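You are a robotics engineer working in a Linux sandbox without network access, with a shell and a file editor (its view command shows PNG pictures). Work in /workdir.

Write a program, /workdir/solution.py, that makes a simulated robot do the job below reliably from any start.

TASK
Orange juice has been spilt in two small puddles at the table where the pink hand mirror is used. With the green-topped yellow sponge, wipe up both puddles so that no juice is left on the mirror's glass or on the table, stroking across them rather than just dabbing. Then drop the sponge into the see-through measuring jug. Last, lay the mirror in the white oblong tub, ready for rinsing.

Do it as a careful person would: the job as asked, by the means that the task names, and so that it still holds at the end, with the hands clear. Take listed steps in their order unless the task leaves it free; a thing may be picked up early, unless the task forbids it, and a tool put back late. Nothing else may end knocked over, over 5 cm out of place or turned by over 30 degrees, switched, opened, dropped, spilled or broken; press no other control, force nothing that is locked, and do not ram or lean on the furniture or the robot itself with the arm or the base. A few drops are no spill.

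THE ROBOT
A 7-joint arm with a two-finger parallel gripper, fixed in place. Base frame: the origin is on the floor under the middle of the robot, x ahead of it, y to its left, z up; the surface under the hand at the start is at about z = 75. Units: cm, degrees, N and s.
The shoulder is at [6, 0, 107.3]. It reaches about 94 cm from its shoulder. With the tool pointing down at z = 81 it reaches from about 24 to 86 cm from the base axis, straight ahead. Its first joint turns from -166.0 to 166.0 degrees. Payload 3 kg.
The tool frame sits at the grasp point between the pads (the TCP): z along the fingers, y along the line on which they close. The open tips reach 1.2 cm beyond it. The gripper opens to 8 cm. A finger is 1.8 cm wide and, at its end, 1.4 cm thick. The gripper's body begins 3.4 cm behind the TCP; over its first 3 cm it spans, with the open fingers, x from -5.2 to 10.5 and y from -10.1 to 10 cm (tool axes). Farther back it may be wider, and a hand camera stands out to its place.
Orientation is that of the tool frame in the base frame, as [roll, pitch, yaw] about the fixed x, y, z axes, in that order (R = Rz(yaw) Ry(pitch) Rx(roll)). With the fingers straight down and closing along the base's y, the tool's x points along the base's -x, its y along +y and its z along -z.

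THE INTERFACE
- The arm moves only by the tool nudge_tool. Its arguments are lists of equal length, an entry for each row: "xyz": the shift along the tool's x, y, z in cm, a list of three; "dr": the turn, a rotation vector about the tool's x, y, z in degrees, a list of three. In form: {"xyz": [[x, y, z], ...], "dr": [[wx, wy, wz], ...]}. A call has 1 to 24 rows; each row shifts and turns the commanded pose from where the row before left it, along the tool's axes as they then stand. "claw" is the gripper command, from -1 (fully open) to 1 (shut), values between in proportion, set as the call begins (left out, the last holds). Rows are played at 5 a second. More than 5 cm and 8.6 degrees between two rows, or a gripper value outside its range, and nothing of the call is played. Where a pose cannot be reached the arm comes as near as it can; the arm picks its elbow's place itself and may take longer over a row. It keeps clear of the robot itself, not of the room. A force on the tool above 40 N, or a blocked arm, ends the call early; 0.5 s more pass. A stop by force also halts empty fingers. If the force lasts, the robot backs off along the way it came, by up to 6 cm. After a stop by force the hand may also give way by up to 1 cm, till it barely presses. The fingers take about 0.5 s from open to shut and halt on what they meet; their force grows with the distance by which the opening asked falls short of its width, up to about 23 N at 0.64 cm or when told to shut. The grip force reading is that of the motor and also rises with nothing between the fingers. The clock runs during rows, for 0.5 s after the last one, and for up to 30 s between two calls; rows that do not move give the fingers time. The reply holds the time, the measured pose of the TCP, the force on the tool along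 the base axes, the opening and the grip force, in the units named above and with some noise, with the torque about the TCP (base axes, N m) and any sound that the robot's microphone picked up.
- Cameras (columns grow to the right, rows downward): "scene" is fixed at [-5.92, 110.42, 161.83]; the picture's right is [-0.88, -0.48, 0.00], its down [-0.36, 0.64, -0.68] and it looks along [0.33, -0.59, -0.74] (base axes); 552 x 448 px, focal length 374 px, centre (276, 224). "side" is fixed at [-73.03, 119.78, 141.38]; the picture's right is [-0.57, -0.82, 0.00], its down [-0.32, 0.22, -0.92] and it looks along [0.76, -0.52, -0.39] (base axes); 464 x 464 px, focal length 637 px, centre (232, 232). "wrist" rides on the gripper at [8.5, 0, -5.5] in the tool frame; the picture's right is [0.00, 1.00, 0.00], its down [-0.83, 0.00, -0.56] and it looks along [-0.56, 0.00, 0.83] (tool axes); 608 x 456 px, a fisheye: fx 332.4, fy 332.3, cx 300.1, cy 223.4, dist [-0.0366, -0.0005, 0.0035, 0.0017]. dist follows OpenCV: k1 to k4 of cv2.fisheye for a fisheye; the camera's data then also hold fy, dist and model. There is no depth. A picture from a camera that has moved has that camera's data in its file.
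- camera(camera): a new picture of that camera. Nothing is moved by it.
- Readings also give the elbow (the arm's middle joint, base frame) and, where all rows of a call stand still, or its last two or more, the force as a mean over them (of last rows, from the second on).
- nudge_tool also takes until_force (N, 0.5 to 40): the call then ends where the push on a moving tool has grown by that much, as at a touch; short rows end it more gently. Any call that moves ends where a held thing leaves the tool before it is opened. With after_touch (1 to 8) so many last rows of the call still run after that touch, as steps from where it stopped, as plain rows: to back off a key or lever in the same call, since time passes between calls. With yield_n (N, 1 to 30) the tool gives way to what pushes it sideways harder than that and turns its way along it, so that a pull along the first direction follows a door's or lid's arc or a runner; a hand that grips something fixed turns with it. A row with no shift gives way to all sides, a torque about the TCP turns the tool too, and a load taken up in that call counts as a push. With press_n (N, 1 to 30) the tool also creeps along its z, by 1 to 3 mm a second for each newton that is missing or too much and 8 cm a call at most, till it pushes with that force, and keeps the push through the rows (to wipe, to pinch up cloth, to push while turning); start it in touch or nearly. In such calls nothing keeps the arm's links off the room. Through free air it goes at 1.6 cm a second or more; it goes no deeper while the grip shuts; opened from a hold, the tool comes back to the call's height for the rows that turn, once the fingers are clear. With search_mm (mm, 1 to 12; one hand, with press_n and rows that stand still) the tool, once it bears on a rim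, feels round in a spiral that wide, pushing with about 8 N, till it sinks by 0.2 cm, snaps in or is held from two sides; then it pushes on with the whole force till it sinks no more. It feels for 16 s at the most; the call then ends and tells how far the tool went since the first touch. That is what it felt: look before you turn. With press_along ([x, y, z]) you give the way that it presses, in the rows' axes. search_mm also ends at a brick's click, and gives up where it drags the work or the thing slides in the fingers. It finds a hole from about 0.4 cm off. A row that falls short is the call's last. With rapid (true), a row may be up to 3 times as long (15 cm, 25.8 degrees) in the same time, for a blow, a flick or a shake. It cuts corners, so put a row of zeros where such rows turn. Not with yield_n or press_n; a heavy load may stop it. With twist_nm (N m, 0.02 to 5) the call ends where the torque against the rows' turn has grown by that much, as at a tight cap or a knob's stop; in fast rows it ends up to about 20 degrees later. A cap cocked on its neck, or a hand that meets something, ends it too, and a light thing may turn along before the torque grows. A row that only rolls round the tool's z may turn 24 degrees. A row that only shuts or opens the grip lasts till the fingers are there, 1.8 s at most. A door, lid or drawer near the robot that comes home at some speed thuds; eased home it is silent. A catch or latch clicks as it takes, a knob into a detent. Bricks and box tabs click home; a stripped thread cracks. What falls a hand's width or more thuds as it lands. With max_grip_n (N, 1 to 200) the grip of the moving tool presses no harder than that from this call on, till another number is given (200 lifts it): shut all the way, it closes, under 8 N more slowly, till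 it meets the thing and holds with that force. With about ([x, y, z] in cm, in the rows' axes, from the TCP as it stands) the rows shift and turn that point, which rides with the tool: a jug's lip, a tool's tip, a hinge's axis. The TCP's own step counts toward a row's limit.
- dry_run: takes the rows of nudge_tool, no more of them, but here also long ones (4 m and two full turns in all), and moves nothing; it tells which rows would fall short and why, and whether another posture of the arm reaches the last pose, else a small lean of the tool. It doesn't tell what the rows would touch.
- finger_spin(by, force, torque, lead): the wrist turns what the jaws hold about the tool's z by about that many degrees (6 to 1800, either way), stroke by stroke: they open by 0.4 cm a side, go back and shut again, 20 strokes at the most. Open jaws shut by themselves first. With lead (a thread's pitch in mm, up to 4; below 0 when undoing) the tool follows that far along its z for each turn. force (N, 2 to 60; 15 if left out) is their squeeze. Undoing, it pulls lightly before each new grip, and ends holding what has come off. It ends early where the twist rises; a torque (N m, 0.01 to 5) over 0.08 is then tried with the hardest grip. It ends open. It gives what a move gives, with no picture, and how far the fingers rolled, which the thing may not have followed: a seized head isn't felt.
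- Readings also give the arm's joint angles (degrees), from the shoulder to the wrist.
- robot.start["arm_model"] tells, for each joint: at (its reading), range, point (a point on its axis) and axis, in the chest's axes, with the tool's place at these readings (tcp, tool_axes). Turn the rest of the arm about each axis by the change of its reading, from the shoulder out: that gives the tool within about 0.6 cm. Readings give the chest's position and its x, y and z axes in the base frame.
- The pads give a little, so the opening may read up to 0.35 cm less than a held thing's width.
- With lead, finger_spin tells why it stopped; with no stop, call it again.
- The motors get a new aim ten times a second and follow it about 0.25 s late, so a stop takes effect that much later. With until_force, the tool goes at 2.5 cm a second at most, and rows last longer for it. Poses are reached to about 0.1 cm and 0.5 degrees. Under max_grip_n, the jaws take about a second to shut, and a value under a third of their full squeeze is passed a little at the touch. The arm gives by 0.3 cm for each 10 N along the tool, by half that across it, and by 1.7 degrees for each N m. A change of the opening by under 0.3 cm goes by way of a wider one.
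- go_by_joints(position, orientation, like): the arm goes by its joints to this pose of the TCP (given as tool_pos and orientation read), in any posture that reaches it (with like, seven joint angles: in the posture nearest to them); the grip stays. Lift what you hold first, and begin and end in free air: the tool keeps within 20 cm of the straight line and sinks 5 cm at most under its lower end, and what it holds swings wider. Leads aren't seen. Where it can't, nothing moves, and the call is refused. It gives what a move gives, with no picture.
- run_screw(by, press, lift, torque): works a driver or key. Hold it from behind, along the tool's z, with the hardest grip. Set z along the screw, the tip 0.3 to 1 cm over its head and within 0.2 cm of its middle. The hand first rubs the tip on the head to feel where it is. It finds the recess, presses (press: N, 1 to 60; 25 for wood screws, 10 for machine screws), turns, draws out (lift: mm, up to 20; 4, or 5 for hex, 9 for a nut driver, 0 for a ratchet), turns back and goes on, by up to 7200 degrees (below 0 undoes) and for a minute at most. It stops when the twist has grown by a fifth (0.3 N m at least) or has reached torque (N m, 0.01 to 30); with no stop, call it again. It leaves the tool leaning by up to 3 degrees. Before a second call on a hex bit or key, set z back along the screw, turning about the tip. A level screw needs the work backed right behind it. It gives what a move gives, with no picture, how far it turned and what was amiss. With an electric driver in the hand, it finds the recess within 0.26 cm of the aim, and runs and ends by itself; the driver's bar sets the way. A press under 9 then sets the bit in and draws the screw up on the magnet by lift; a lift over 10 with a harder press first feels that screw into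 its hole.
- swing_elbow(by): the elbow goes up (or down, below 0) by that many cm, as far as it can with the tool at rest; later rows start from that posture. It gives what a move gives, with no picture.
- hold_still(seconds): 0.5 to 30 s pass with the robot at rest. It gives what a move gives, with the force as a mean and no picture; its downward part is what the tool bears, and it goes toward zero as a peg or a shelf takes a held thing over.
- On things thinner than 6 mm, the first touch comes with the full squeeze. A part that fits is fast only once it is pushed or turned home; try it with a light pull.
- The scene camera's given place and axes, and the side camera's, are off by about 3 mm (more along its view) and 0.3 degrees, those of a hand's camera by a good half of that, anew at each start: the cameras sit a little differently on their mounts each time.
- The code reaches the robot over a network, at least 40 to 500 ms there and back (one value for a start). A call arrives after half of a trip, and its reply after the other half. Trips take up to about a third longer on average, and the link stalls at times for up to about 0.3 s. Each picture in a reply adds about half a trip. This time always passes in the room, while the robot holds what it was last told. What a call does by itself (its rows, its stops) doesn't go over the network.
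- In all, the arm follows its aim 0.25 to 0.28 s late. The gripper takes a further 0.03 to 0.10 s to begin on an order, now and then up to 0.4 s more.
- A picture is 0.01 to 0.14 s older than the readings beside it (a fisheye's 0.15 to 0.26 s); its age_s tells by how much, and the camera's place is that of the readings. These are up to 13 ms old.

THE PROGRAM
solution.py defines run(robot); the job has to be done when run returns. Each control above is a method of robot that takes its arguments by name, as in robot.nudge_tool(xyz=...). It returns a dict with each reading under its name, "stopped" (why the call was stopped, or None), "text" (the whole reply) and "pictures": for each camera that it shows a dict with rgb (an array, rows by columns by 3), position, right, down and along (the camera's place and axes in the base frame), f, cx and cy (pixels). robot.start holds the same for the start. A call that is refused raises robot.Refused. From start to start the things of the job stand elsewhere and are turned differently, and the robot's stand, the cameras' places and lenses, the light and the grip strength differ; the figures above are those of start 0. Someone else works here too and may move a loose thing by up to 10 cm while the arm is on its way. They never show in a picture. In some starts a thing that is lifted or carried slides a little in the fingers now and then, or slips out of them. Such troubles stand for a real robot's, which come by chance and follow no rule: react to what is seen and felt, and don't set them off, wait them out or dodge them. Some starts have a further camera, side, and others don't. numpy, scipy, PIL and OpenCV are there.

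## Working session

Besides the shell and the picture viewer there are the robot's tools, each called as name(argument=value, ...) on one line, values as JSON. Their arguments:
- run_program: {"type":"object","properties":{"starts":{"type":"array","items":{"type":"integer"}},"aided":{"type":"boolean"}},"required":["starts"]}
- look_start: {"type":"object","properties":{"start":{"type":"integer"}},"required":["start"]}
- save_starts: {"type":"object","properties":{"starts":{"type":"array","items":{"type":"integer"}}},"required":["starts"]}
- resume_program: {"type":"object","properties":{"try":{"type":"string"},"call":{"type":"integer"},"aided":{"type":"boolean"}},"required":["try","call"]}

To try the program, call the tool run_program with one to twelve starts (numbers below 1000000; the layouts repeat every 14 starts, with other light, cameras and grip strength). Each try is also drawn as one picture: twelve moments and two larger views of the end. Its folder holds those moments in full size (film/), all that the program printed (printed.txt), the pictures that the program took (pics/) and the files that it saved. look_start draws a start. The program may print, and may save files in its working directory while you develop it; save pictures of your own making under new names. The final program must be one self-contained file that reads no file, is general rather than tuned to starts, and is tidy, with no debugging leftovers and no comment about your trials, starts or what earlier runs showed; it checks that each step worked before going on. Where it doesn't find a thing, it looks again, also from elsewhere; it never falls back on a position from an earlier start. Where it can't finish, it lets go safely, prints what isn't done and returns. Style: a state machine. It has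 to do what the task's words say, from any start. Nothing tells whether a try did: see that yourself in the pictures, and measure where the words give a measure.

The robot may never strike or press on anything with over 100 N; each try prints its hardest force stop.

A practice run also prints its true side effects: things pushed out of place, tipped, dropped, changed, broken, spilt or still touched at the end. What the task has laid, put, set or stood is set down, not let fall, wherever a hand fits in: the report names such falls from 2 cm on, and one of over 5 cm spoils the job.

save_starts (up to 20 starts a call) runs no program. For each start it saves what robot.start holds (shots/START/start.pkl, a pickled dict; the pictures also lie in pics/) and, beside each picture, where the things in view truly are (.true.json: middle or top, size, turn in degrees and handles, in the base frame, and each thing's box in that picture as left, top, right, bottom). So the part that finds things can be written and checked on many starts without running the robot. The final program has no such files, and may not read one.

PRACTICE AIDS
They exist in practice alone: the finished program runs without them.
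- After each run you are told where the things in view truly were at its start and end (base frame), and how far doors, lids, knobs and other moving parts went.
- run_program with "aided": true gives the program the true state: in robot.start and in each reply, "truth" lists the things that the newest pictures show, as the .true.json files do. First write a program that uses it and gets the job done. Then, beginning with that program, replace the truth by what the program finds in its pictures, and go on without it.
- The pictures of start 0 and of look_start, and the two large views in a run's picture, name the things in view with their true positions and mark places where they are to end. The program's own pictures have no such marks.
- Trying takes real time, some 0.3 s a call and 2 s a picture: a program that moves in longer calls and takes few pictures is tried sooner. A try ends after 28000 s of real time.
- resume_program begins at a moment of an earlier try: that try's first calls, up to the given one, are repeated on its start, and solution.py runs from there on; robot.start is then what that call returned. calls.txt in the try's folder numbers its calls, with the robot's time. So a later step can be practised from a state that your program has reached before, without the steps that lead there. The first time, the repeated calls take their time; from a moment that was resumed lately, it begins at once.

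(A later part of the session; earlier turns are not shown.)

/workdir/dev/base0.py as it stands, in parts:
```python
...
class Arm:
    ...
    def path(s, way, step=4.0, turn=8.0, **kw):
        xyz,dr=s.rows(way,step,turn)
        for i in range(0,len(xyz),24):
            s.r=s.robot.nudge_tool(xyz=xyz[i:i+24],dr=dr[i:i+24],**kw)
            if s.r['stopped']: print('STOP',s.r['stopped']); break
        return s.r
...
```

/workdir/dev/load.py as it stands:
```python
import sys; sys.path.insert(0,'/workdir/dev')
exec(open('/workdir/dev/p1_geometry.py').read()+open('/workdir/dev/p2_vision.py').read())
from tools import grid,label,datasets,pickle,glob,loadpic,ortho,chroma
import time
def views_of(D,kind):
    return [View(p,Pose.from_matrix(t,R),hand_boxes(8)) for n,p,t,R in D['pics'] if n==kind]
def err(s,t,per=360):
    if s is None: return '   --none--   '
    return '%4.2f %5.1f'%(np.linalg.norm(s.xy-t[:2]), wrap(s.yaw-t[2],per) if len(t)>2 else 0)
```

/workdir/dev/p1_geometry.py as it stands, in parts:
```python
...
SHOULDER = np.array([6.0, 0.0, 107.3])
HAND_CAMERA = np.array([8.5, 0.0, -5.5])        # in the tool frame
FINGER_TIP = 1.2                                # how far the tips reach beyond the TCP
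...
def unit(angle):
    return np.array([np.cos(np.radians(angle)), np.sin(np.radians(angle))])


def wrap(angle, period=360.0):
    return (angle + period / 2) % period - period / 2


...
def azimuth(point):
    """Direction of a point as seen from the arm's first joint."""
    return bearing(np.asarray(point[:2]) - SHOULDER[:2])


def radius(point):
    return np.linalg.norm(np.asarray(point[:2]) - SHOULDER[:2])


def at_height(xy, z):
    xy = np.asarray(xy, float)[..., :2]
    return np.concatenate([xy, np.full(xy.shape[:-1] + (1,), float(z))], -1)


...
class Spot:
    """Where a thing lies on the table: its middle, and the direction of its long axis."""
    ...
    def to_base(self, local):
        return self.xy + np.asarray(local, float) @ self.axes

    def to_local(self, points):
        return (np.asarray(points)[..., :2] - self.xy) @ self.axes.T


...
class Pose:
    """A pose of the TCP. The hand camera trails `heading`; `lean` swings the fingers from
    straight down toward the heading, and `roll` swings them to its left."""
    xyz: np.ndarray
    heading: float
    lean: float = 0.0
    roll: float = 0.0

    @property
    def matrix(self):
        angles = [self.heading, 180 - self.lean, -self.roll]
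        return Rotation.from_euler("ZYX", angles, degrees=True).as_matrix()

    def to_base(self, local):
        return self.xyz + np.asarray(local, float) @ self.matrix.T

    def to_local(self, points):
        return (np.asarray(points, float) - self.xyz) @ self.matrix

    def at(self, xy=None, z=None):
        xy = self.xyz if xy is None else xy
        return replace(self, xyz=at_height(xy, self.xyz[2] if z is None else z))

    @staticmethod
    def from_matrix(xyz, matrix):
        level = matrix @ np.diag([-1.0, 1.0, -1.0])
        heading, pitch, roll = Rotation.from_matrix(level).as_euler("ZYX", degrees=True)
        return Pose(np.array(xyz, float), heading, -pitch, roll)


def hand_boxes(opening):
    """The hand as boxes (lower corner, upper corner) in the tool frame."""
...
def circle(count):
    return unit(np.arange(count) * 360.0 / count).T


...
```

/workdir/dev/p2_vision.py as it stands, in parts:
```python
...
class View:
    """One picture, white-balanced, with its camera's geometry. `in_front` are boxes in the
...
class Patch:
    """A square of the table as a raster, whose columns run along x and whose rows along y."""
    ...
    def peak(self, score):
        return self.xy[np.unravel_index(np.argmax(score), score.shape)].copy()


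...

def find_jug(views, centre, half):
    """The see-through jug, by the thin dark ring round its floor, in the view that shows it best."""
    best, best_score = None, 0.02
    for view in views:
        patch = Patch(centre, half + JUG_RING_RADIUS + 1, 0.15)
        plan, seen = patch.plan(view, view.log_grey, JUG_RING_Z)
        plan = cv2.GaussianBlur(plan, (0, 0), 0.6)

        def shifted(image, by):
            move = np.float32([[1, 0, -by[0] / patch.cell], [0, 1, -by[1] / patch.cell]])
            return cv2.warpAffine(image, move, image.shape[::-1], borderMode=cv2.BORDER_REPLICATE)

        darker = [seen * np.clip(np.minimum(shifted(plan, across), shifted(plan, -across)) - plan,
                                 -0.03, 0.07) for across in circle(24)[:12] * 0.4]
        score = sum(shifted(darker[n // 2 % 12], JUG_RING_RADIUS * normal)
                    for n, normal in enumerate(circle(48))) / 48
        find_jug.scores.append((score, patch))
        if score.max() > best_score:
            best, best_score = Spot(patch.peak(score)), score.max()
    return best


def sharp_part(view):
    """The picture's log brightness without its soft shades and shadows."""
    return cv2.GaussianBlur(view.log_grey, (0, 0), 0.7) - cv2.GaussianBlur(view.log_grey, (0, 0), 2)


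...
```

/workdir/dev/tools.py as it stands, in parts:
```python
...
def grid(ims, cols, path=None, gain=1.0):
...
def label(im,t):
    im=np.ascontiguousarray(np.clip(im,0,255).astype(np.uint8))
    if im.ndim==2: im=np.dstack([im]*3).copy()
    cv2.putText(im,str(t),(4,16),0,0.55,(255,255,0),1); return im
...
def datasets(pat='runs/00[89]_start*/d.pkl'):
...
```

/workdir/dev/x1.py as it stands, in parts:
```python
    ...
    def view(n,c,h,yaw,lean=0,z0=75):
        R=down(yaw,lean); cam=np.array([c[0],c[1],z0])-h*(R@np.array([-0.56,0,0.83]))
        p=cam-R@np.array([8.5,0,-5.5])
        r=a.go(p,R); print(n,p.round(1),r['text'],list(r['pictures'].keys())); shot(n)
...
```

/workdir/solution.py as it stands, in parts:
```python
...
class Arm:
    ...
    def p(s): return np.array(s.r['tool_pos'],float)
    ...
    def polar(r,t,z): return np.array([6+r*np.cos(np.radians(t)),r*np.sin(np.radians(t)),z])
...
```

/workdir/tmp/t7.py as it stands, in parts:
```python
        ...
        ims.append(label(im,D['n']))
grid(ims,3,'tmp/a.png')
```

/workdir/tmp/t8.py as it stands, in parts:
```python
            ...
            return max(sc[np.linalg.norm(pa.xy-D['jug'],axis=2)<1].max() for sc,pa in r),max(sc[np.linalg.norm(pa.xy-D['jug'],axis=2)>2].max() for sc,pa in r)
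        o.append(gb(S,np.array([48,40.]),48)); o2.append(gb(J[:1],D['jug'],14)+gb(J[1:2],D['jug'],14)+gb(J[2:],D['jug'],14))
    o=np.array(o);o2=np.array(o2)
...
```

```bash
cd /workdir && python3 - <<'E'
import sys; sys.path.insert(0,'dev')
from tools import *
for D in datasets(): print(D['n'],'jug',D['jug'].round(0),D['jugyaw'],'tub',D['tub'],'mirror',D['mirror'],'sponge',D['sponge'].round(0))
E
sed -i 's/np.array(\[48,40.\]),48/np.array([45,30.]),55/' tmp/t8.py
export OMP_NUM_THREADS=1; python3 tmp/t8.py "[('min',.4,.07),('lin',.35,.04),('lin',.25,.03),('mix',.35,.05)]" > tmp/o1 & python3 tmp/t8.py "[('lin_a',.35,.03),('mix_a',.35,.03),('lin_a',.25,.02),('mix',.3,.025)]" > tmp/o2; wait; cat tmp/o1 tmp/o2
```

```text
0 jug [48. 62.] -111.0 tub [ 25.3  85.4 129. ] mirror [  5.   61.5 -45. ] sponge [  26.   56. -165.]
1 jug [ 53. -18.] 160.0 tub [72.2 29.6 59. ] mirror [ 47.  30. -90.] sponge [  55.    1. -100.]
2 jug [ 40. -18.] 6.0 tub [77.4 20.1 42. ] mirror [ 42.  35. -90.] sponge [57. 14. 91.]
3 jug [46. 18.] -59.0 tub [  54.8   64.5 -136. ] mirror [  8.5  58.  -45. ] sponge [  31.   68. -104.]
4 jug [56. 26.] 143.0 tub [ 46.1  69.2 -47. ] mirror [  8.5  58.  -45. ] sponge [  34.   39. -137.]
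5 jug [48.  4.] -34.0 tub [ 84.1  20.8 152. ] mirror [ 42.  40. -90.] sponge [ 55.  33. 170.]
6 jug [ 34. -11.] -16.0 tub [86.3 32.5 66. ] mirror [40.7 36.2 94. ] sponge [ 56.  22. 105.]
7 jug [34. 28.] 151.0 tub [ 49.   72.2 -85. ] mirror [  8.5  58.  -45. ] sponge [ 31.  56. 164.]
8 jug [44. -4.] -177.0 tub [  69.   37. -158.] mirror [ 42.  35. -90.] sponge [ 53.  16. 163.]
9 jug [51. 26.] 108.0 tub [ 55.9  71.3 112. ] mirror [  8.5  58.  -45. ] sponge [ 26.  66. -48.]
10 jug [ 38. -16.] 98.0 tub [78.8 18.9 -7. ] mirror [ 42.  35. -90.] sponge [  55.   22. -137.]
11 jug [43. 16.] -163.0 tub [52.2 55.  62. ] mirror [ 12.   54.4 -45. ] sponge [  36.   68. -140.]
12 jug [32. 29.] 43.0 tub [  41.4   82.  -136. ] mirror [ 4.3 63.  40. ] sponge [ 32.  60. -51.]
13 jug [38. 25.] -79.0 tub [ 46.1  66.2 -62. ] mirror [  9.3  59.3 146. ] sponge [ 31.  53. -63.]
('min', 0.4, 0.07) survey good [0.26 0.38 0.53 0.59] bad [0.26 0.26 0.27] above [0.3  0.48 0.55] 0.24 obl [-0.01  0.01  0.03  0.11  0.26] 0.23
('lin', 0.35, 0.04) survey good [0.84 0.92 0.96 0.97] bad [0.66 0.8  0.86] above [0.89 0.91 0.96] 0.57 obl [0.63 0.65 0.7  0.8  0.82] 0.52
('lin', 0.25, 0.03) survey good [0.77 0.88 0.94 0.94] bad [0.59 0.73 0.75] above [0.84 0.87 0.9 ] 0.5 obl [0.64 0.65 0.7  0.79 0.81] 0.48
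('mix', 0.35, 0.05) survey good [0.75 0.78 0.79 0.82] bad [0.43 0.46 0.51] above [0.75 0.76 0.86] 0.42 obl [0.35 0.39 0.47 0.47 0.58] 0.31
('lin_a', 0.35, 0.03) survey good [0.88 0.97 0.98 0.98] bad [0.71 0.87 0.94] above [0.9  0.92 0.96] 0.67 obl [0.7  0.71 0.74 0.84 0.86] 0.6
('mix_a', 0.35, 0.03) survey good [0.81 0.85 0.89 0.92] bad [0.51 0.54 0.64] above [0.79 0.82 0.88] 0.52 obl [0.34 0.4  0.48 0.56 0.64] 0.35
('lin_a', 0.25, 0.02) survey good [0.84 0.96 0.96 0.97] bad [0.67 0.82 0.88] above [0.85 0.89 0.94] 0.65 obl [0.71 0.71 0.75 0.85 0.86] 0.56
('mix', 0.3, 0.025) survey good [0.76 0.84 0.89 0.89] bad [0.46 0.48 0.51] above [0.76 0.8  0.86] 0.44 obl [0.4  0.43 0.52 0.6  0.65] 0.35
```

```bash
cd /workdir && python3 - <<'E'
s=open('dev/p2_vision.py').read()
a=s.index('def find_jug'); b=s.index('def sharp_part')
s=s[:a]+'''def ring_score(view, patch):
    """For each cell, how fully a thin dark ring like that of the jug's floor surrounds it."""
    plan, seen = patch.plan(view, view.log_grey, JUG_RING_Z)
    plan = cv2.GaussianBlur(plan, (0, 0), 0.6)

    def shifted(image, by):
        move = np.float32([[1, 0, -by[0] / patch.cell], [0, 1, -by[1] / patch.cell]])
        return cv2.warpAffine(image, move, image.shape[::-1], borderMode=cv2.BORDER_REPLICATE)

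    lines = []
    for across in circle(24)[:12] * 0.3:
        before, after = shifted(plan, -across), shifted(plan, across)
        darker = (before + after) / 2 - plan - 0.2 * np.abs(after - before)
        lines.append(seen * np.clip(darker / 0.025, -0.6, 1))
    return sum(shifted(lines[(n + 1) // 2 % 12], JUG_RING_RADIUS * normal)
               for n, normal in enumerate(circle(48))) / 48


def find_jug(views, centre, half):
    """The see-through jug, by the ring round its floor, in the view that shows it best."""
    patch = Patch(centre, half + JUG_RING_RADIUS + 1, 0.15)
    score = np.max([ring_score(view, patch) for view in views], axis=0)
    return Spot(patch.peak(cv2.GaussianBlur(score, (0, 0), 0.6))) if score.max() > 0.6 else None


'''+s[b:]
open('dev/p2_vision.py','w').write(s)
import sys; sys.path.insert(0,'dev')
from tools import *
ims=[]
for n in (6,5,0,12):
    for c in ('scene','side'):
        f=glob.glob(f'shots/{n}/pics/*{c}.png')
        if f: ims.append(label(cv2.resize(cv2.imread(f[0])[...,::-1],None,fx=1.15,fy=1.15),n))
grid(ims,3,'tmp/a.png')
E
```

```text
(no output)
```

View /workdir/tmp/a.png

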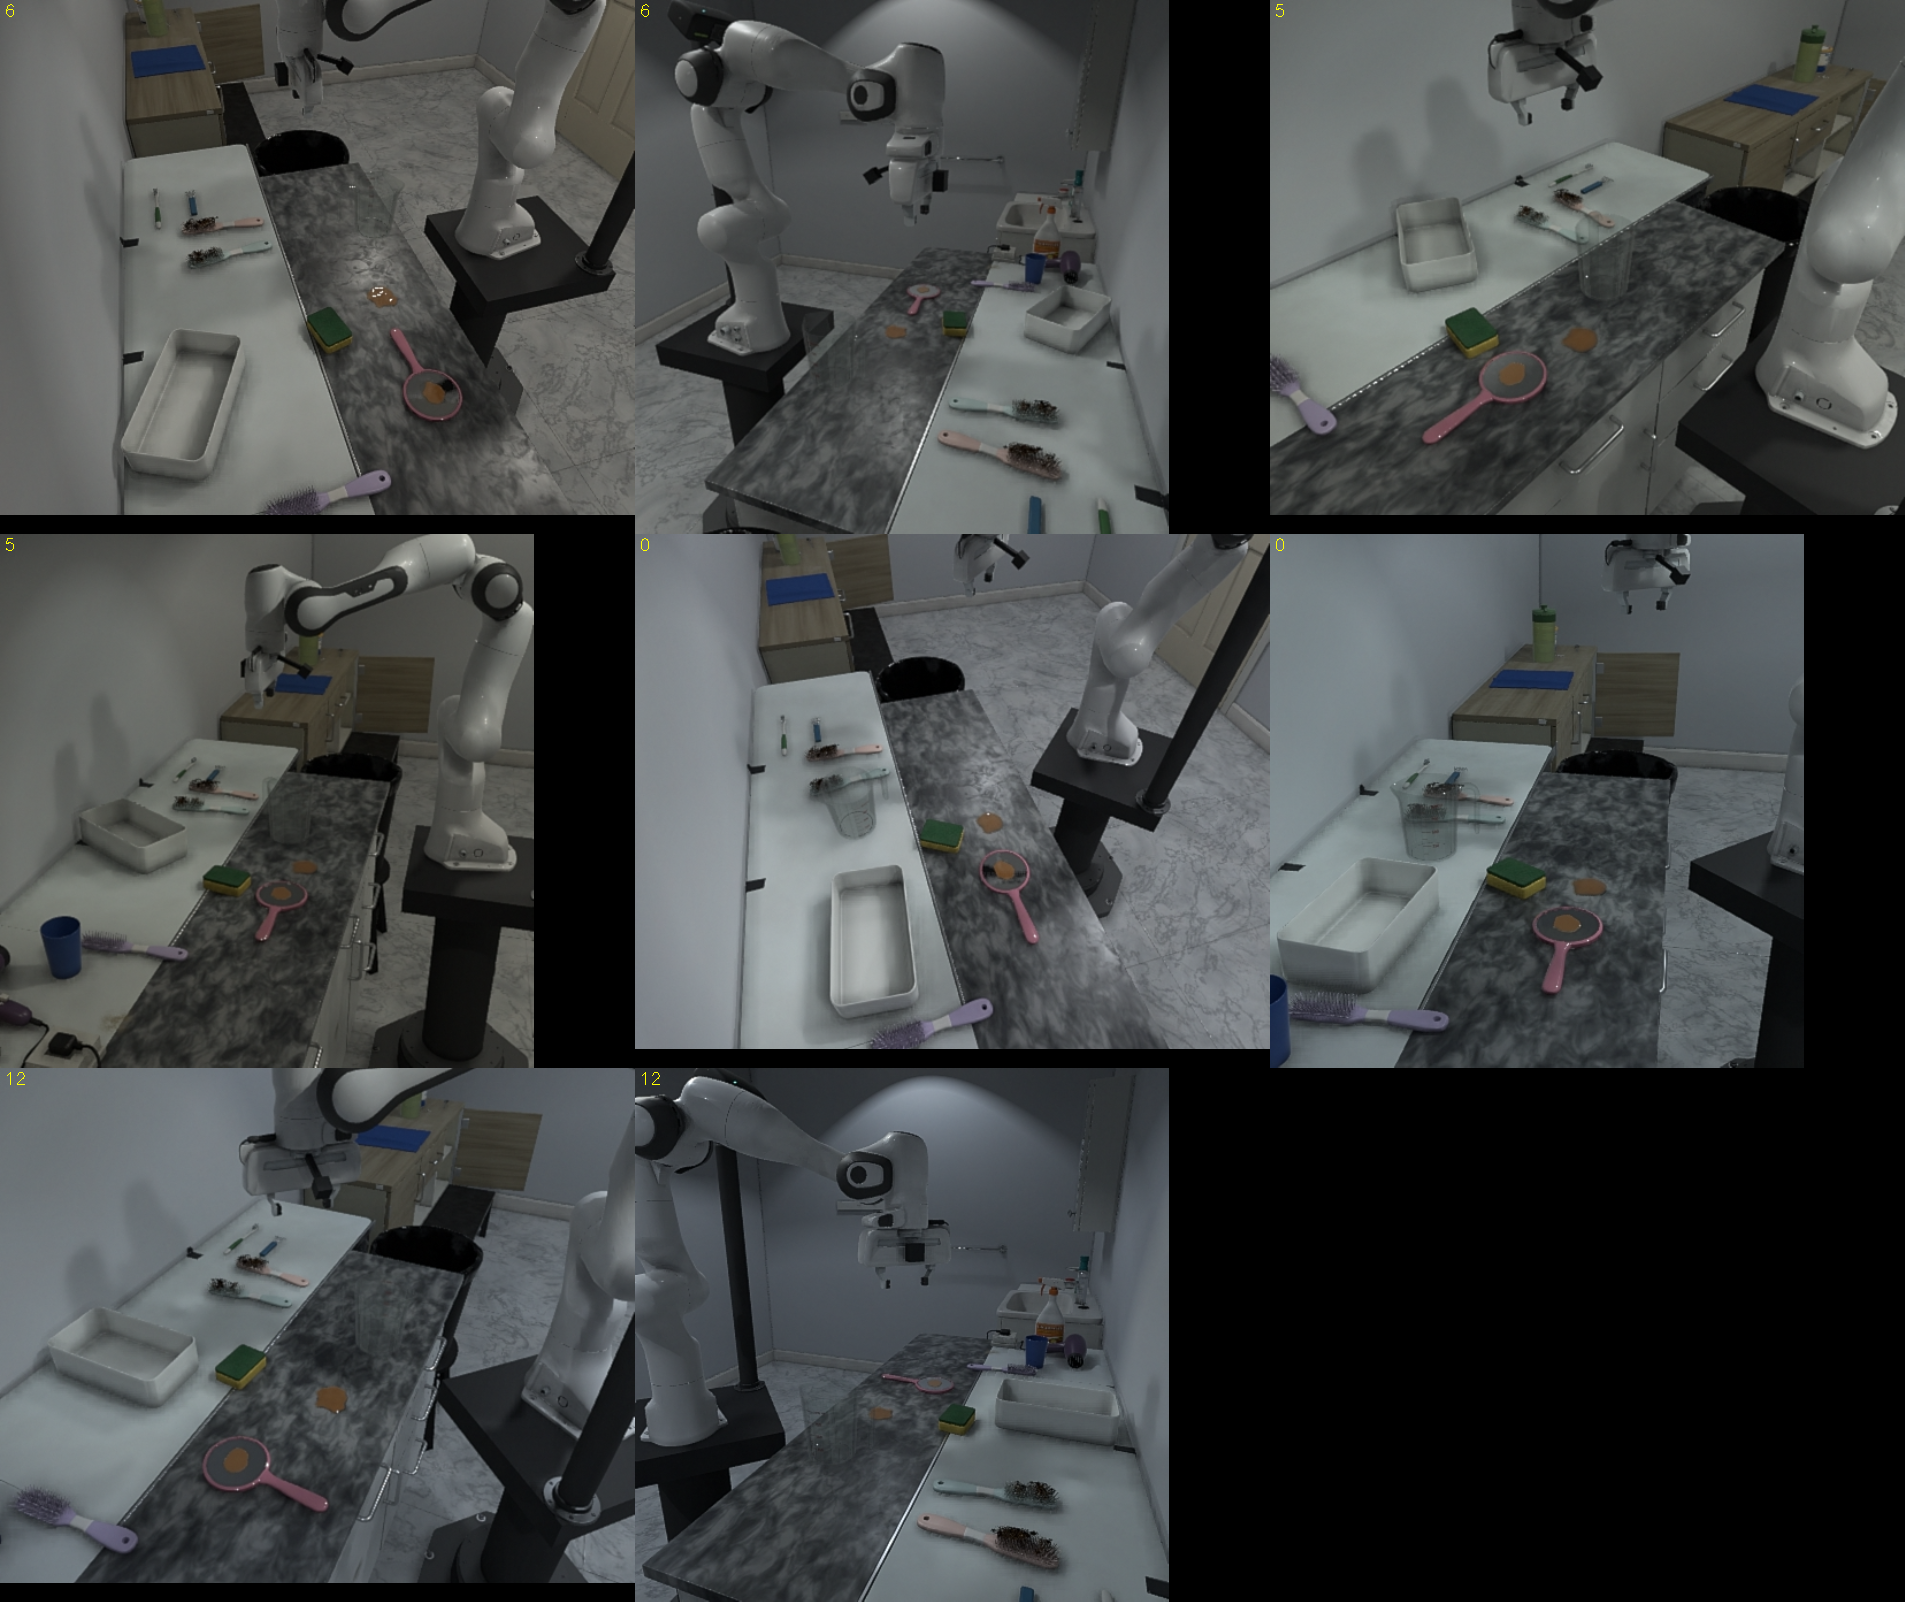

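```bash
cd /workdir && for f in x2 x4 x5 x6; do echo "== $f"; cat dev/$f.py; done; echo; cat runs/007_start0/printed.txt | head -60; tail -20 runs/006_start0/printed.txt
```

```text
== x2
def run(robot):
    a=Arm(robot); T=robot.start
    pics=[]
    def shot(n,c='wrist'):
        r=robot.camera(camera=c); pics.append((n,r['pictures'][c])); return r
    def rep(n):
        r=a.r; print(n,r['t'],r['tool_pos'],r['orientation'],'F',r['ft_force'],'T',r['torque'],'w',r['gripper_width'],r['gripper_force'],r['stopped'])
    s=thing(T,'sponge'); c=np.array(s['centre']); k=np.array(s['corners'])[:,:2]
    e=[k[1]-k[0],k[2]-k[1]]; e=max(e,key=np.linalg.norm); yaw=np.degrees(np.arctan2(e[1],e[0]))
    az=np.degrees(np.arctan2(c[1],c[0]-6)); yaw=az+(yaw-az+90)%180-90
    R=down(yaw); print(yaw)
    a.go([c[0],c[1],95],R); a.go([c[0],c[1],83],R); a.still(2); shot('above'); rep('above')
    a.go([c[0],c[1],77.2],R,step=2); rep('down'); shot('down')
    a.still(4,claw=1,max_grip_n=12); rep('grip'); print(a.r['text']); shot('grip')
    a.go([c[0],c[1],86],R,step=3); rep('lift'); r=shot('lift'); print(r['truth']); shot('lift','side')
    pud=np.array([18.5,45.3]); R=down(45+90); 
    R=down(45)
    u=np.array([np.cos(np.radians(135)),np.sin(np.radians(135))]); pud0=pud
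    s0=pud-u*7
    a.go([*s0,86],R); a.go([*s0,79],R); rep('pre'); 
    for z in (78,77.5,77.2,77.0,76.8):
        a.go([*s0,z],R); rep('z'); a.still(4); rep('   still')
    shot('touch'); shot('touch','side')
    for i in range(1,6):
        a.go([*(s0+u*2*i),76.8],R,step=1); rep('stroke')
        if i%2==0: shot('stroke%d'%i)
    a.go([*(s0+u*10),90],R); rep('up'); a.go([*(pud+[4,4]),92],R); a.still(2); r=shot('after'); print(r['truth']); shot('after','side')
    pickle.dump(pics,open('x.pkl','wb'))
== x4
def run(robot):
    a=Arm(robot); T=robot.start
    pics=[]
    def shot(n,c='wrist'):
        r=robot.camera(camera=c); pics.append((n,r['pictures'][c])); return r
    def rep(n):
        r=a.r; print(n,r['t'],r['tool_pos'],'F',r.get('mean force',r['ft_force']),'w',r['gripper_width'],r['gripper_force'],r['stopped'],[(o['name'][0],o['centre'],o.get('yaw')) for o in r['truth'] if o['name'] in('hand mirror','sponge')])
    def head():
        m=thing(a.r,'hand mirror'); y=np.radians(m['yaw']); return np.array(m['centre'][:2])+6*np.array([np.cos(y),np.sin(y)])
    a.still(5,claw=1-4.3/4); rep('grip')
    p=a.p; R=down(45)
    a.go([p[0],p[1],86],step=3); rep('lift')
    u=np.array([np.cos(np.radians(135)),np.sin(np.radians(135))]); v=np.array([u[1],-u[0]])
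    m=np.array([9.25,57.3])
    a.go([*(m+v*7),92],R); a.still(2); shot('m0')
    a.go([*m,80],R)
    for z in (78.8,78.6,78.4,78.2):
        a.go([*m,z],R); a.still(4); rep('   still')
    a.go([*m,80],R)
    for z in (78.35,78.1,77.8):
      for nm,d in (('u',u),('v',v)):
        m=head()
        a.path([([*(m-d*3),81],R),([*(m-d*3),79.5],R)]); a.go([*(m-d*3),z],R,step=0.5); a.still(3); rep(f'== {z} {nm}')
        for k in (-1,1,3):
            a.go([*(m+d*k),z],R,step=0.7); rep('   ')
        a.go([*(m-d*3),z],R,step=2); rep('   back fast')
        a.go([*(m-d*3),81],R)
      a.go([*(head()+v*9),92],R); a.still(2); shot(f'm{z}')
    pickle.dump(pics,open('x.pkl','wb'))
== x5
def run(robot):
    a=Arm(robot); T=robot.start
    pics=[]
    def shot(n,c='wrist'):
        r=robot.camera(camera=c); pics.append((n,r['pictures'][c])); return r
    def head():
        m=thing(a.r,'hand mirror'); y=np.radians(m['yaw']); return np.array(m['centre'][:2])+6*np.array([np.cos(y),np.sin(y)])
    R=down(45)
    u=np.array([np.cos(np.radians(135)),np.sin(np.radians(135))]); v=np.array([u[1],-u[0]])
    a.go([a.p[0],a.p[1],83],R)
    sign=1
    for F,step,L,d in [(1,0.3,7,u),(1,1,7,u),(2,0.15,3.6,u),(2,0.15,3.6,u),(2,0.3,7,u),(2,1,7,u),(2,3.5,7,u),(2,3.5,7,u),(5,0.3,7,u),(5,3.5,7,u),(12,0.3,7,u),(12,3.5,7,u),(2,0.3,7,v),(2,3.5,7,v)]:
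        d=d*sign; sign=-sign
        m=head(); s0=m-d*L*0.25
        a.path([([*s0,81],R),([*s0,78.8],R)],step=2); a.still(8,press_n=F); h0=head(); p0=a.p; t0=a.r['t']; f0=a.r['mean force']
        a.go([*(p0[:2]+d*L),p0[2]],R,step=step,press_n=F)
        print(F,step,'t %.1f'%(a.r['t']-t0),'tool',(a.p-p0).round(1),'z',a.p[2],'follow %.2f'%((head()-h0)@d/((a.p-p0)[:2]@d)),f0,a.r['ft_force'],a.r['stopped'])
        a.go([a.p[0],a.p[1],81],R)
    m=head()
    a.path([([*m,81],R),([*m,78.8],R)],step=2); a.still(8,press_n=3); y0=thing(a.r,'hand mirror')['yaw']
    a.go(a.p,down(90),turn=5,press_n=3); print('twist',thing(a.r,'hand mirror')['yaw']-y0)
    a.go([a.p[0],a.p[1],84],R)
== x6
def run(robot):
    a=Arm(robot); T=robot.start
    pics=[]
    def shot(n,c='wrist'):
        r=robot.camera(camera=c); pics.append((n,r['pictures'][c])); return r
    def head():
        m=thing(a.r,'hand mirror'); y=np.radians(m['yaw']); return np.array(m['centre'][:2])+6*np.array([np.cos(y),np.sin(y)])
    R=down(45)
    u=np.array([np.cos(np.radians(135)),np.sin(np.radians(135))]); v=np.array([u[1],-u[0]])
    a.go([a.p[0],a.p[1],83],R)
    m=head()
    def look(n):
        a.path([([a.p[0],a.p[1],83],R),([*(head()+v*2-u*12),90],R)]); a.still(2); shot(n)
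    look('0')
    d=-u; F=1.3
    for k in range(4):
        s0=head()-d*5.5
        a.path([([*s0,82],R),([*s0,78.8],R)],step=2); a.still(8,press_n=F); h0=head(); p0=a.p; t0=a.r['t']; f0=a.r['mean force']
        a.go([*(p0[:2]+d*11),p0[2]],R,step=0.46,press_n=F)
        print(F,'t %.1f'%(a.r['t']-t0),'tool',(a.p-p0).round(1),'z',a.p[2],'follow %.2f'%((head()-h0)@d/((a.p-p0)[:2]@d)),f0,a.r['ft_force'],a.r['stopped'])
        look(str(k+1)); d=-d
    # put the sponge down and try grips on the mirror
    a.go([28,45,85],R); a.go([28,45,77.4],R); a.still(3,claw=-1); a.go([28,45,90],R)
    for g in (-2,-6,-9.5):
        mm=thing(a.r,'hand mirror'); y=mm['yaw']; ax=np.array([np.cos(np.radians(y)),np.sin(np.radians(y))]); c=np.array(mm['centre'][:2])+g*ax
        Q=down(y)
        a.go([*c,88],Q,claw=-0.2); a.go([*c,79],Q); a.go([*c,76.5],Q,step=1); a.still(4); f0=a.r['mean force']; print('down',a.p,f0)
        a.still(4,claw=1); print('grip',a.r['gripper_width'],a.r['gripper_force'],a.r['mean force'],thing(a.r,'hand mirror'))
        shot('g%g'%g)
        a.go([*c,86],Q,step=1.5); a.still(10); print('lift',a.p,a.r['gripper_width'],a.r['mean force'],a.r['torque'],thing(a.r,'hand mirror'))
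        shot('l%g'%g); shot('l%g'%g,'side')
        a.path([([*(c+v*10),86],Q),([*c,86],Q)],step=5); print('shake',thing(a.r,'hand mirror'))
        a.go([*c,76.6],Q,step=1.5); a.still(3,claw=-0.2); a.go([*c,85],Q)
    pickle.dump(pics,open('x.pkl','wb'))

1.3 t 5.5 tool [ 7.8 -7.8 -0.1] z 78.33 follow 0.03 [-0.03, 0.03, 0.46] [-0.1, 0.0, 0.8] None
1.3 t 5.4 tool [-7.8  7.9 -0.1] z 78.4 follow 0.03 [-0.14, 0.05, -0.39] [-0.1, -0.8, 0.5] None
1.3 t 5.4 tool [ 7.8 -7.8  0. ] z 78.36 follow 0.01 [0.0, -0.02, 0.92] [0.0, 0.7, 0.3] None
1.3 t 5.4 tool [-7.8  7.8  0. ] z 78.4 follow 0.05 [-0.09, 0.05, 0.46] [0.8, 0.1, 1.1] None
down [ 3.12 63.16 76.39] [-0.03, -0.06, -0.12]
grip 1.92 23.6 [0.19, -0.04, 0.44] {'name': 'hand mirror', 'centre': [4.6, 61.8, 75.6], 'size': [23.5, 11.5, 1.2], 'yaw': -45.0, 'tilt': 0, 'foot_top_z': [75.0, 76.2], 'handles': [[-0.4, 66.8, 75.6]]}
lift [ 3.12 63.18 86.05] 1.92 [-0.02, -0.04, -1.43] [0.04, 0.06, 0.03] {'name': 'hand mirror', 'centre': [4.5, 61.8, 85.3], 'size': [23.5, 11.5, 1.2], 'yaw': -45.0, 'tilt': 0, 'foot_top_z': [84.6, 85.9], 'handles': [[-0.5, 66.8, 85.3]]}
shake {'name': 'hand mirror', 'centre': [4.8, 61.8, 85.1], 'size': [23.5, 11.5, 1.2], 'yaw': -45.0, 'tilt': 0, 'foot_top_z': [84.4, 85.8], 'handles': [[-0.2, 66.8, 85.1]]}
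down [ 0.46 66.02 76.51] [0.02, -0.05, -0.06]
grip 2.39 23.0 [0.12, -0.1, -0.16] {'name': 'hand mirror', 'centre': [4.5, 61.8, 75.6], 'size': [23.5, 11.5, 1.2], 'yaw': -46.0, 'tilt': 0, 'foot_top_z': [75.0, 76.2], 'handles': [[-0.4, 66.9, 75.6]]}
lift [ 0.21 66.05 86.02] 2.4 [-0.26, -0.03, -0.39] [-0.02, -0.02, -0.04] {'name': 'hand mirror', 'centre': [3.6, 62.7, 81.6], 'size': [23.5, 11.5, 1.2], 'yaw': -45.0, 'tilt': 32, 'foot_top_z': [74.8, 88.3], 'handles': [[-0.7, 66.9, 85.3]]}
shake {'name': 'hand mirror', 'centre': [3.5, 62.6, 81.6], 'size': [23.5, 11.5, 1.2], 'yaw': -45.0, 'tilt': 32, 'foot_top_z': [74.8, 88.3], 'handles': [[-0.8, 66.9, 85.3]]}
down [-2.41 68.5  76.61] [-0.07, 0.16, 0.11]
grip 2.6 22.9 [-0.22, -0.23, -0.07] {'name': 'hand mirror', 'centre': [4.3, 61.9, 75.6], 'size': [23.5, 11.5, 1.2], 'yaw': -45.0, 'tilt': 0, 'foot_top_z': [75.0, 76.2], 'handles': [[-0.7, 66.8, 75.6]]}
lift [-2.45 68.59 85.99] 2.62 [-0.15, 0.28, -0.36] [-0.05, -0.01, 0.0] {'name': 'hand mirror', 'centre': [3.5, 62.6, 80.5], 'size': [23.5, 11.5, 1.2], 'yaw': -45.0, 'tilt': 26, 'foot_top_z': [74.8, 86.2], 'handles': [[-1.0, 67.1, 83.6]]}
shake {'name': 'hand mirror', 'centre': [3.5, 62.9, 80.5], 'size': [23.5, 11.5, 1.2], 'yaw': -45.0, 'tilt': 26, 'foot_top_z': [74.8, 86.2], 'handles': [[-1.0, 67.4, 83.5]]}
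1 0.3 t 5.4 tool [-4.9  4.9 -0.1] z 78.43 follow 0.00 [0.0, 0.02, 0.23] [0.0, 0.6, 1.3] None
1 1 t 2.0 tool [ 4.9 -5.  -0.1] z 78.47 follow 0.00 [0.09, 0.01, 0.19] [0.1, -0.5, 0.3] None
2 0.15 t 6.3 tool [-2.5  2.5  0. ] z 78.43 follow 0.22 [-0.12, 0.02, 0.74] [0.1, 0.1, 1.1] None
2 0.15 t 6.2 tool [ 2.4 -2.5 -0. ] z 78.37 follow 0.23 [-0.02, 0.24, 0.67] [-1.6, 0.7, 1.7] None
2 0.3 t 5.4 tool [-4.9  4.9 -0.1] z 78.37 follow 0.28 [0.08, -0.26, 0.7] [0.9, -0.1, 1.6] None
2 1 t 2.0 tool [ 5.  -5.  -0.1] z 78.37 follow 0.74 [-0.15, -0.01, 0.81] [-0.4, -0.3, 2.4] None
2 3.5 t 1.0 tool [-4.9  4.9 -0.1] z 78.38 follow 0.85 [0.28, -0.11, 0.68] [-0.3, -0.1, 2.4] None
2 3.5 t 1.0 tool [ 5.  -5.  -0.1] z 78.37 follow 0.52 [-0.19, -0.15, 0.98] [0.1, 0.3, 1.0] None
5 0.3 t 5.5 tool [-4.9  4.9 -0.1] z 78.14 follow 0.69 [0.08, -0.33, 2.61] [2.0, -0.8, 4.9] None
5 3.5 t 1.0 tool [ 4.8 -4.9 -0. ] z 78.2 follow 0.86 [0.4, -0.12, 1.98] [-1.9, 1.7, 3.6] None
12 0.3 t 5.4 tool [-4.8  4.9 -0.1] z 77.81 follow 0.56 [0.3, -0.89, 7.86] [2.3, -0.9, 11.0] None
12 3.5 t 1.1 tool [ 4.9 -4.9 -0.2] z 77.66 follow 0.75 [0.03, -1.0, 7.57] [-2.2, 1.4, 9.6] None
2 0.3 t 5.4 tool [ 4.9  4.9 -0.2] z 78.04 follow 0.16 [0.09, -0.16, 0.42] [-0.5, -0.2, 2.2] None
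2 3.5 t 1.1 tool [-5. -5. -0.] z 78.23 follow 0.00 [0.03, 0.02, 0.5] [0.0, -0.5, 0.3] None
twist 0.0
```

```bash
cd /workdir && python3 - <<'E'
import pickle
S=pickle.load(open('shots/0/start.pkl','rb'))
print(S.keys()); 
for k,v in S['arm_model'].items(): print(k,v)
print(S['text'][:1500] if 'text' in S else '')
E
cat runs/007_start0/calls.txt | tail -32 | cut -c1-260
```

```text
dict_keys(['stopped', 'text', 't', 'tool_pos', 'orientation', 'ft_force', 'torque', 'gripper_width', 'gripper_force', 'joint angles', 'elbow', 'chest position', 'chest axes', 'pictures', 'arm_model'])
at [24.27, -35.27, 3.36, 132.18, 1.94, 83.05, 26.77]
range [[-164.0, 164.0], [-99.0, 99.0], [-164.0, 164.0], [6.0, 174.0], [-164.0, 164.0], [-33.0, 179.0], [-209.0, 119.0]]
point [[6.0, 0.0, 0.0], [6.0, 0.0, 0.0], [-10.64, -7.5, 25.8], [-4.7, -4.3, 30.55], [30.09, 13.57, 34.09], [30.09, 13.57, 34.09], [37.95, 17.54, 23.39]]
axis [[0.0, 0.0, 1.0], [-0.411, 0.9117, 0.0], [-0.5264, -0.2373, 0.8164], [-0.4538, 0.8904, -0.0338], [0.8863, 0.4471, -0.121], [-0.4504, 0.8928, -0.0001], [0.0001, -0.0001, -1.0]]
slides [False, False, False, False, False, False, False]
tcp [37.95, 17.54, 13.39]
tool_axes [[-1.0, -0.0001, -0.0001], [-0.0001, 1.0, -0.0001], [0.0001, -0.0001, -1.0]]
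t: 0.0
tool_pos: [37.94, 17.54, 120.67]
orientation: [-180.0, 0.0, -180.0]
ft_force: [-0.9, 0.1, 0.5]
torque: [-0.01, -0.03, 0.0]
gripper_width: 7.99
gripper_force: 0.1
joint angles: [24.3, -35.3, 3.4, 132.2, 1.9, 83.1, 26.8]
elbow: [-4.68, -4.41, 138.16]
chest position: [0.0, -0.01, 107.29]
chest axes: [[1.0, 0.0, 0.0], [0.0, 1.0, 0.0], [0.0, 0.0, 1.0]]
53 91.7 s nudge_tool
54 93.7 s nudge_tool
55 95.2 s nudge_tool
56 96.4 s nudge_tool
57 97.5 s nudge_tool
58 98.7 s nudge_tool
59 100.0 s nudge_tool
60 101.4 s nudge_tool
61 103.1 s nudge_tool
62 103.2 s camera
63 105.4 s nudge_tool
64 108.1 s nudge_tool
65 108.2 s camera
66 108.4 s camera
67 110.1 s nudge_tool
68 112.2 s nudge_tool
69 113.6 s nudge_tool
70 114.8 s nudge_tool
71 115.9 s nudge_tool
72 117.1 s nudge_tool
73 118.4 s nudge_tool
74 119.8 s nudge_tool
75 121.5 s nudge_tool
76 121.6 s camera
77 123.7 s nudge_tool
78 126.3 s nudge_tool
79 126.4 s camera
80 126.6 s camera
81 128.6 s nudge_tool
82 130.6 s nudge_tool
83 132.1 s nudge_tool
84 133.3 s nudge_tool
```

```bash
cd /workdir && python3 - <<'E'
s=open('dev/p1_geometry.py').read()
s=s.replace('''    @staticmethod
    def from_matrix''','''    def placing(self, local, target):
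        """The pose shifted so that a point of the tool frame comes to `target`."""
        return replace(self, xyz=np.asarray(target, float) - self.matrix @ np.asarray(local, float))

    def backed(self, distance):
        return replace(self, xyz=self.to_base([0, 0, -distance]))

    @property
    def stretch(self):
        """How far the wrist is from the shoulder."""
        wrist = self.to_local(SHOULDER) + [0, 0, WRIST_BEHIND]
        return np.hypot(wrist[2], np.linalg.norm(wrist[:2]) - WRIST_ASIDE)

    def within_reach(self):
        """The pose with the fingers swung away from the robot by as much as the reach needs."""
        outward = unit(azimuth(self.xyz) - self.heading)
        for tilt in range(45):
            pose = replace(self, lean=self.lean + tilt * outward[0], roll=self.roll + tilt * outward[1])
            if pose.stretch <= MAX_STRETCH:
                break
        return pose

    @staticmethod
    def from_matrix''')
s=s.replace('''HAND_CAMERA =''','''WRIST_BEHIND, WRIST_ASIDE, MAX_STRETCH = 21.0, 8.8, 71.0
HAND_CAMERA =''')
s=s.replace('''def at_height(xy, z):''','''def polar(distance, angle):
    return SHOULDER[:2] + distance * unit(angle)


def at_height(xy, z):''')
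open('dev/p1_geometry.py','w').write(s)
E
cat > dev/p3_arm.py <<'E'


# ----------------------------------------------------------------------------- moving the arm

OPEN = 8.0
ROWS_PER_CALL, LONGEST_STEP, WIDEST_TURN = 24, 4.5, 8.0
WRIST_RANGE = (-209.0, 119.0)       # of the last joint, which is about azimuth less heading


class Setback(Exception):
    """A step didn't work out and may be tried again."""


class Dropped(Setback):
    """What the fingers held has left them."""


def blend(first, second, share):
    return Pose(*(getattr(first, name) * (1 - share) + getattr(second, name) * share
                  for name in ("xyz", "heading", "lean", "roll")))


def swing(first, second):
    """Poses from one to the other, on a curve round the arm's first joint."""
    start, turn = azimuth(first.xyz), wrap(azimuth(second.xyz) - azimuth(first.xyz))
    return [blend(first, second, share).at(polar(
        radius(first.xyz) * (1 - share) + radius(second.xyz) * share, start + turn * share))
        for share in np.linspace(0, 1, int(abs(turn) / 20) + 2)[1:]]


def subdivide(poses, step, turn):
    """The poses after the first one, with as many in between as the step and turn ask for."""
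    fine = []
    for first, second in zip(poses, poses[1:]):
        angles = [getattr(second, a) - getattr(first, a) for a in ("heading", "lean", "roll")]
        count = np.ceil(max(np.linalg.norm(second.xyz - first.xyz) / step,
                            np.abs(angles).sum() / turn) - 0.01)
        fine += [blend(first, second, (n + 1) / count) for n in range(int(count))]
    return fine


def rows_along(poses):
    pairs = list(zip(poses, poses[1:]))
    return {"xyz": [a.to_local(b.xyz).tolist() for a, b in pairs],
            "dr": [Rotation.from_matrix(a.matrix.T @ b.matrix).as_rotvec(degrees=True).tolist()
                   for a, b in pairs]}


def headings_like(heading, place):
    """The ways of winding the wrist to this heading at that place, the least wound first."""
    low, high = WRIST_RANGE
    wind = wrap(azimuth(place) - heading - (low + high) / 2) + (low + high) / 2
    winds = [wind] + [w for w in (wind - 360, wind + 360) if low - 45 < w < high + 45]
    return [azimuth(place) - w for w in winds]


class Arm:
    """The robot's controls in terms of Poses. Headings count whole turns, as the wrist does."""

    def __init__(self, robot):
        self.robot = robot
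        self.reading = robot.start
        self.heading = azimuth(robot.start["tool_pos"]) - robot.start["joint angles"][6]

    @property
    def pose(self):
        matrix = Rotation.from_euler("xyz", self.reading["orientation"], degrees=True).as_matrix()
        pose = Pose.from_matrix(self.reading["tool_pos"], matrix)
        return replace(pose, heading=self.heading + wrap(pose.heading - self.heading))

    @property
    def opening(self):
        return self.reading["gripper_width"]

    def reaches(self, poses):
        way = [self.pose] + subdivide([self.pose] + list(poses), 40, 60)
        try:
            return "would fall short" not in self.robot.dry_run(**rows_along(way))
        except self.robot.Refused:
            return False

    def move(self, poses, step=LONGEST_STEP, **options):
        """Go through the poses. Returns why the arm stopped early, or None."""
        way = [self.pose] + subdivide([self.pose] + list(poses), step, WIDEST_TURN)
        for first in range(0, len(way) - 1, ROWS_PER_CALL):
            part = way[first:first + ROWS_PER_CALL + 1]
            self.reading = self.robot.nudge_tool(**rows_along(part), **options)
            self.heading = min((pose.heading for pose in part), key=lambda heading: abs(
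                wrap(heading - self.pose.heading)))
            if self.reading["stopped"]:
                return self.reading["stopped"]
        return None

    def stand(self, rows, **options):
        still = [[0, 0, 0]] * rows
        self.reading = self.robot.nudge_tool(xyz=still, dr=still, **options)

    def set_opening(self, opening):
        self.stand(4, claw=1 - 2 * opening / OPEN)

    def look(self, carried=()):
        """A picture from the hand camera, once the arm is at rest."""
        self.reading = self.robot.hold_still(seconds=0.5)
        picture = self.robot.camera(camera="wrist")["pictures"]["wrist"]
        return View(picture, self.pose, hand_boxes(self.opening) + list(carried))
E
cat > dev/x8.py <<'E'


def run(robot):
    a=Arm(robot)
    print(a.pose)
    a.move(swing(a.pose,Pose(at_height(polar(50,45),100),45)))
    print(a.pose,a.reading['joint angles'])
    def ok(goal):
        up=goal.at(z=100)
        return a.reaches(swing(a.pose,up)+[goal])
    for r,az in ((68,95),(56,46),(45,45)):
        print('grip',r,az,[w for w in list(range(-250,-200,8))+list(range(115,175,8)) if ok(Pose(at_height(polar(r,az),76.4),az-w))])
    for r in (31,42,56,75):
        for lean in (-75,-60):
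            print('drop',r,lean,[w for w in range(-210,151,30) if ok(Pose(at_height(polar(r,20),94.5),20-w,lean))])
    for z in (79.5,103):
        for r in (80,86,92):
            P=[Pose(at_height(polar(r,60),z),60-w).within_reach() for w in (0,50,90,-90)]
            print('far',r,z,[(round(p.lean),round(p.roll),round(p.stretch,1),ok(p)) for p in P])
E
cat > dev/mk.sh <<'E'
#!/bin/bash
cd /workdir; cat dev/p1_geometry.py dev/p2_vision.py dev/p3_arm.py "$@" > solution.py; python3 -m py_compile solution.py && rm -rf __pycache__
E
chmod +x dev/mk.sh; dev/mk.sh dev/x8.py
```

```text
(no output)
```

run_program(starts=[0], aided=true)

```text
start 0: the program ran to its end; ended at 24 s after 174 calls; force stops 0; side effects: none; picture: runs/010_start0/film.png
truly, at the start (base frame, cm): sponge middle [26.4, 56.1, 76.6]; measuring jug middle [47.3, 61.1, 82.2], turned -111.0 degrees; hand mirror middle [5.0, 61.5, 75.6], turned -45.0 degrees; soaking tub top [25.3, 85.4, 75.3], turned 129.0 degrees
truly, at the end (base frame, cm): sponge middle [26.4, 56.1, 76.6]; measuring jug middle [47.3, 61.1, 82.2], turned -111.0 degrees; hand mirror middle [5.0, 61.5, 75.6], turned -45.0 degrees; soaking tub top [25.3, 85.4, 75.3], turned 129.0 degrees; mint hairbrush middle [58.3, 51.5, 76.4], turned 51.0 degrees; flat hair tangle middle [60.9, 54.5, 78.2]; pink hairbrush middle [67.0, 43.2, 76.4], turned 40.0 degrees; long hair tangle middle [70.1, 46.5, 78.2]; round hair tangle middle [63.2, 57.8, 78.2]; top right table drawer middle [46.0, 25.6, 61.9], slid to 0.0 (shut 0.0, open 34.4); small hair tangle middle [73.7, 48.8, 78.2]
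truly, parts that move: top right table drawer slides from 0 (shut) to 344 (open) mm: 0 at the start, 0 to 0 on the way, 0 at the end
Pose(xyz=array([ 37.94,  17.54, 120.67]), heading=np.float64(3.552713678800501e-15), lean=np.float64(-0.0), roll=np.float64(-7.016709298534876e-15))
Pose(xyz=array([ 41.33,  35.56, 100.19]), heading=np.float64(45.10000000000002), lean=np.float64(-0.1000000000000065), roll=np.float64(-0.10000000000000332)) [35.1, -2.9, 10.1, 132.9, 0.5, 50.1, -0.3]
grip 68 95 [-242, -234, -226, -218, -210, -202, 115, 123, 131, 139]
grip 56 46 [-250, -242, -234, -226, -218, -210, -202, 115, 123, 131, 139, 147, 155, 163]
grip 45 45 [-250, -242, -234, -226, -218, -210, -202, 115, 123, 131, 139, 147, 155, 163]
drop 31 -75 [-120, -90, -60, -30, 0, 30, 60, 90, 120]
drop 31 -60 [-120, -90, -60, -30, 0, 30, 60, 90, 120]
drop 42 -75 [-210, -150, -120, -90, -60, -30, 0, 30, 60, 90, 120, 150]
drop 42 -60 [-210, -180, -150, -120, -90, -60, -30, 0, 30, 60, 90, 120, 150]
drop 56 -75 [-210, -150, -120, -90, -60, -30, 30, 60, 90, 120, 150]
drop 56 -60 [-210, -180, -150, -120, -90, -60, -30, 0, 30, 60, 90, 120, 150]
drop 75 -75 [-210, -150, -120, -90, 90, 120, 150]
drop 75 -60 [-210, -180, -150, -120, -90, 90, 120, 150]
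far 80 79.5 [(2, 0, np.float64(70.8), True), (1, 2, np.float64(70.8), True), (0, 2, np.float64(70.8), True), (0, -2, np.float64(70.8), True)]
far 86 79.5 [(22, 0, np.float64(70.9), True), (14, 17, np.float64(71.0), True), (0, 22, np.float64(70.9), True), (0, -22, np.float64(70.9), True)]
far 92 79.5 [(44, 0, np.float64(73.5), False), (28, 34, np.float64(73.6), False), (0, 44, np.float64(73.5), False), (0, -44, np.float64(73.5), False)]
far 80 103 [(6, 0, np.float64(70.8), True), (4, 5, np.float64(70.8), True), (0, 6, np.float64(70.8), True), (0, -6, np.float64(70.8), True)]
far 86 103 [(22, 0, np.float64(71.0), True), (15, 18, np.float64(70.7), True), (0, 22, np.float64(71.0), True), (0, -22, np.float64(71.0), True)]
far 92 103 [(44, 0, np.float64(71.2), True), (28, 34, np.float64(71.5), True), (0, 44, np.float64(71.2), True), (0, -44, np.float64(71.2), True)]
```

```bash
cd /workdir && cat > tmp/t9.py <<'E'
exec(open('dev/load.py').read())
ims=[]
for run,cs in (('runs/007_start0',[(9.25,57.3,76.2)]),('runs/004_start0',[(18.5,45.3,75)])):
    P=pickle.load(open(run+'/x.pkl','rb'))
    print([n for n,p in P])
    for n,p in P:
        if p.get('model')!='fisheye' or n[0] in 'gl' and run[7]=='7': continue
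        v=View(p); c=cs[0]; pa=Patch(c,9,0.1)
        rgb,seen=pa.plan(v,v.rgb.astype(np.float32),c[2])
        b=cv2.GaussianBlur(rgb,(0,0),3); ch=(b[...,0]-b[...,2])/(b.mean(2)+5)
        ims.append(np.vstack([label(rgb*1.5,n),np.dstack([np.clip(128+ch*800,0,255)]*3)]))
grid(ims,9,'tmp/a.png')
E
python3 tmp/t9.py
```

```text
['0', '1', '2', '3', '4', 'g-2', 'l-2', 'l-2', 'g-6', 'l-6', 'l-6', 'g-9.5', 'l-9.5', 'l-9.5']
['after0', 'after1', 'm0', 'touch', 'end', 'm1', 'm2']
```

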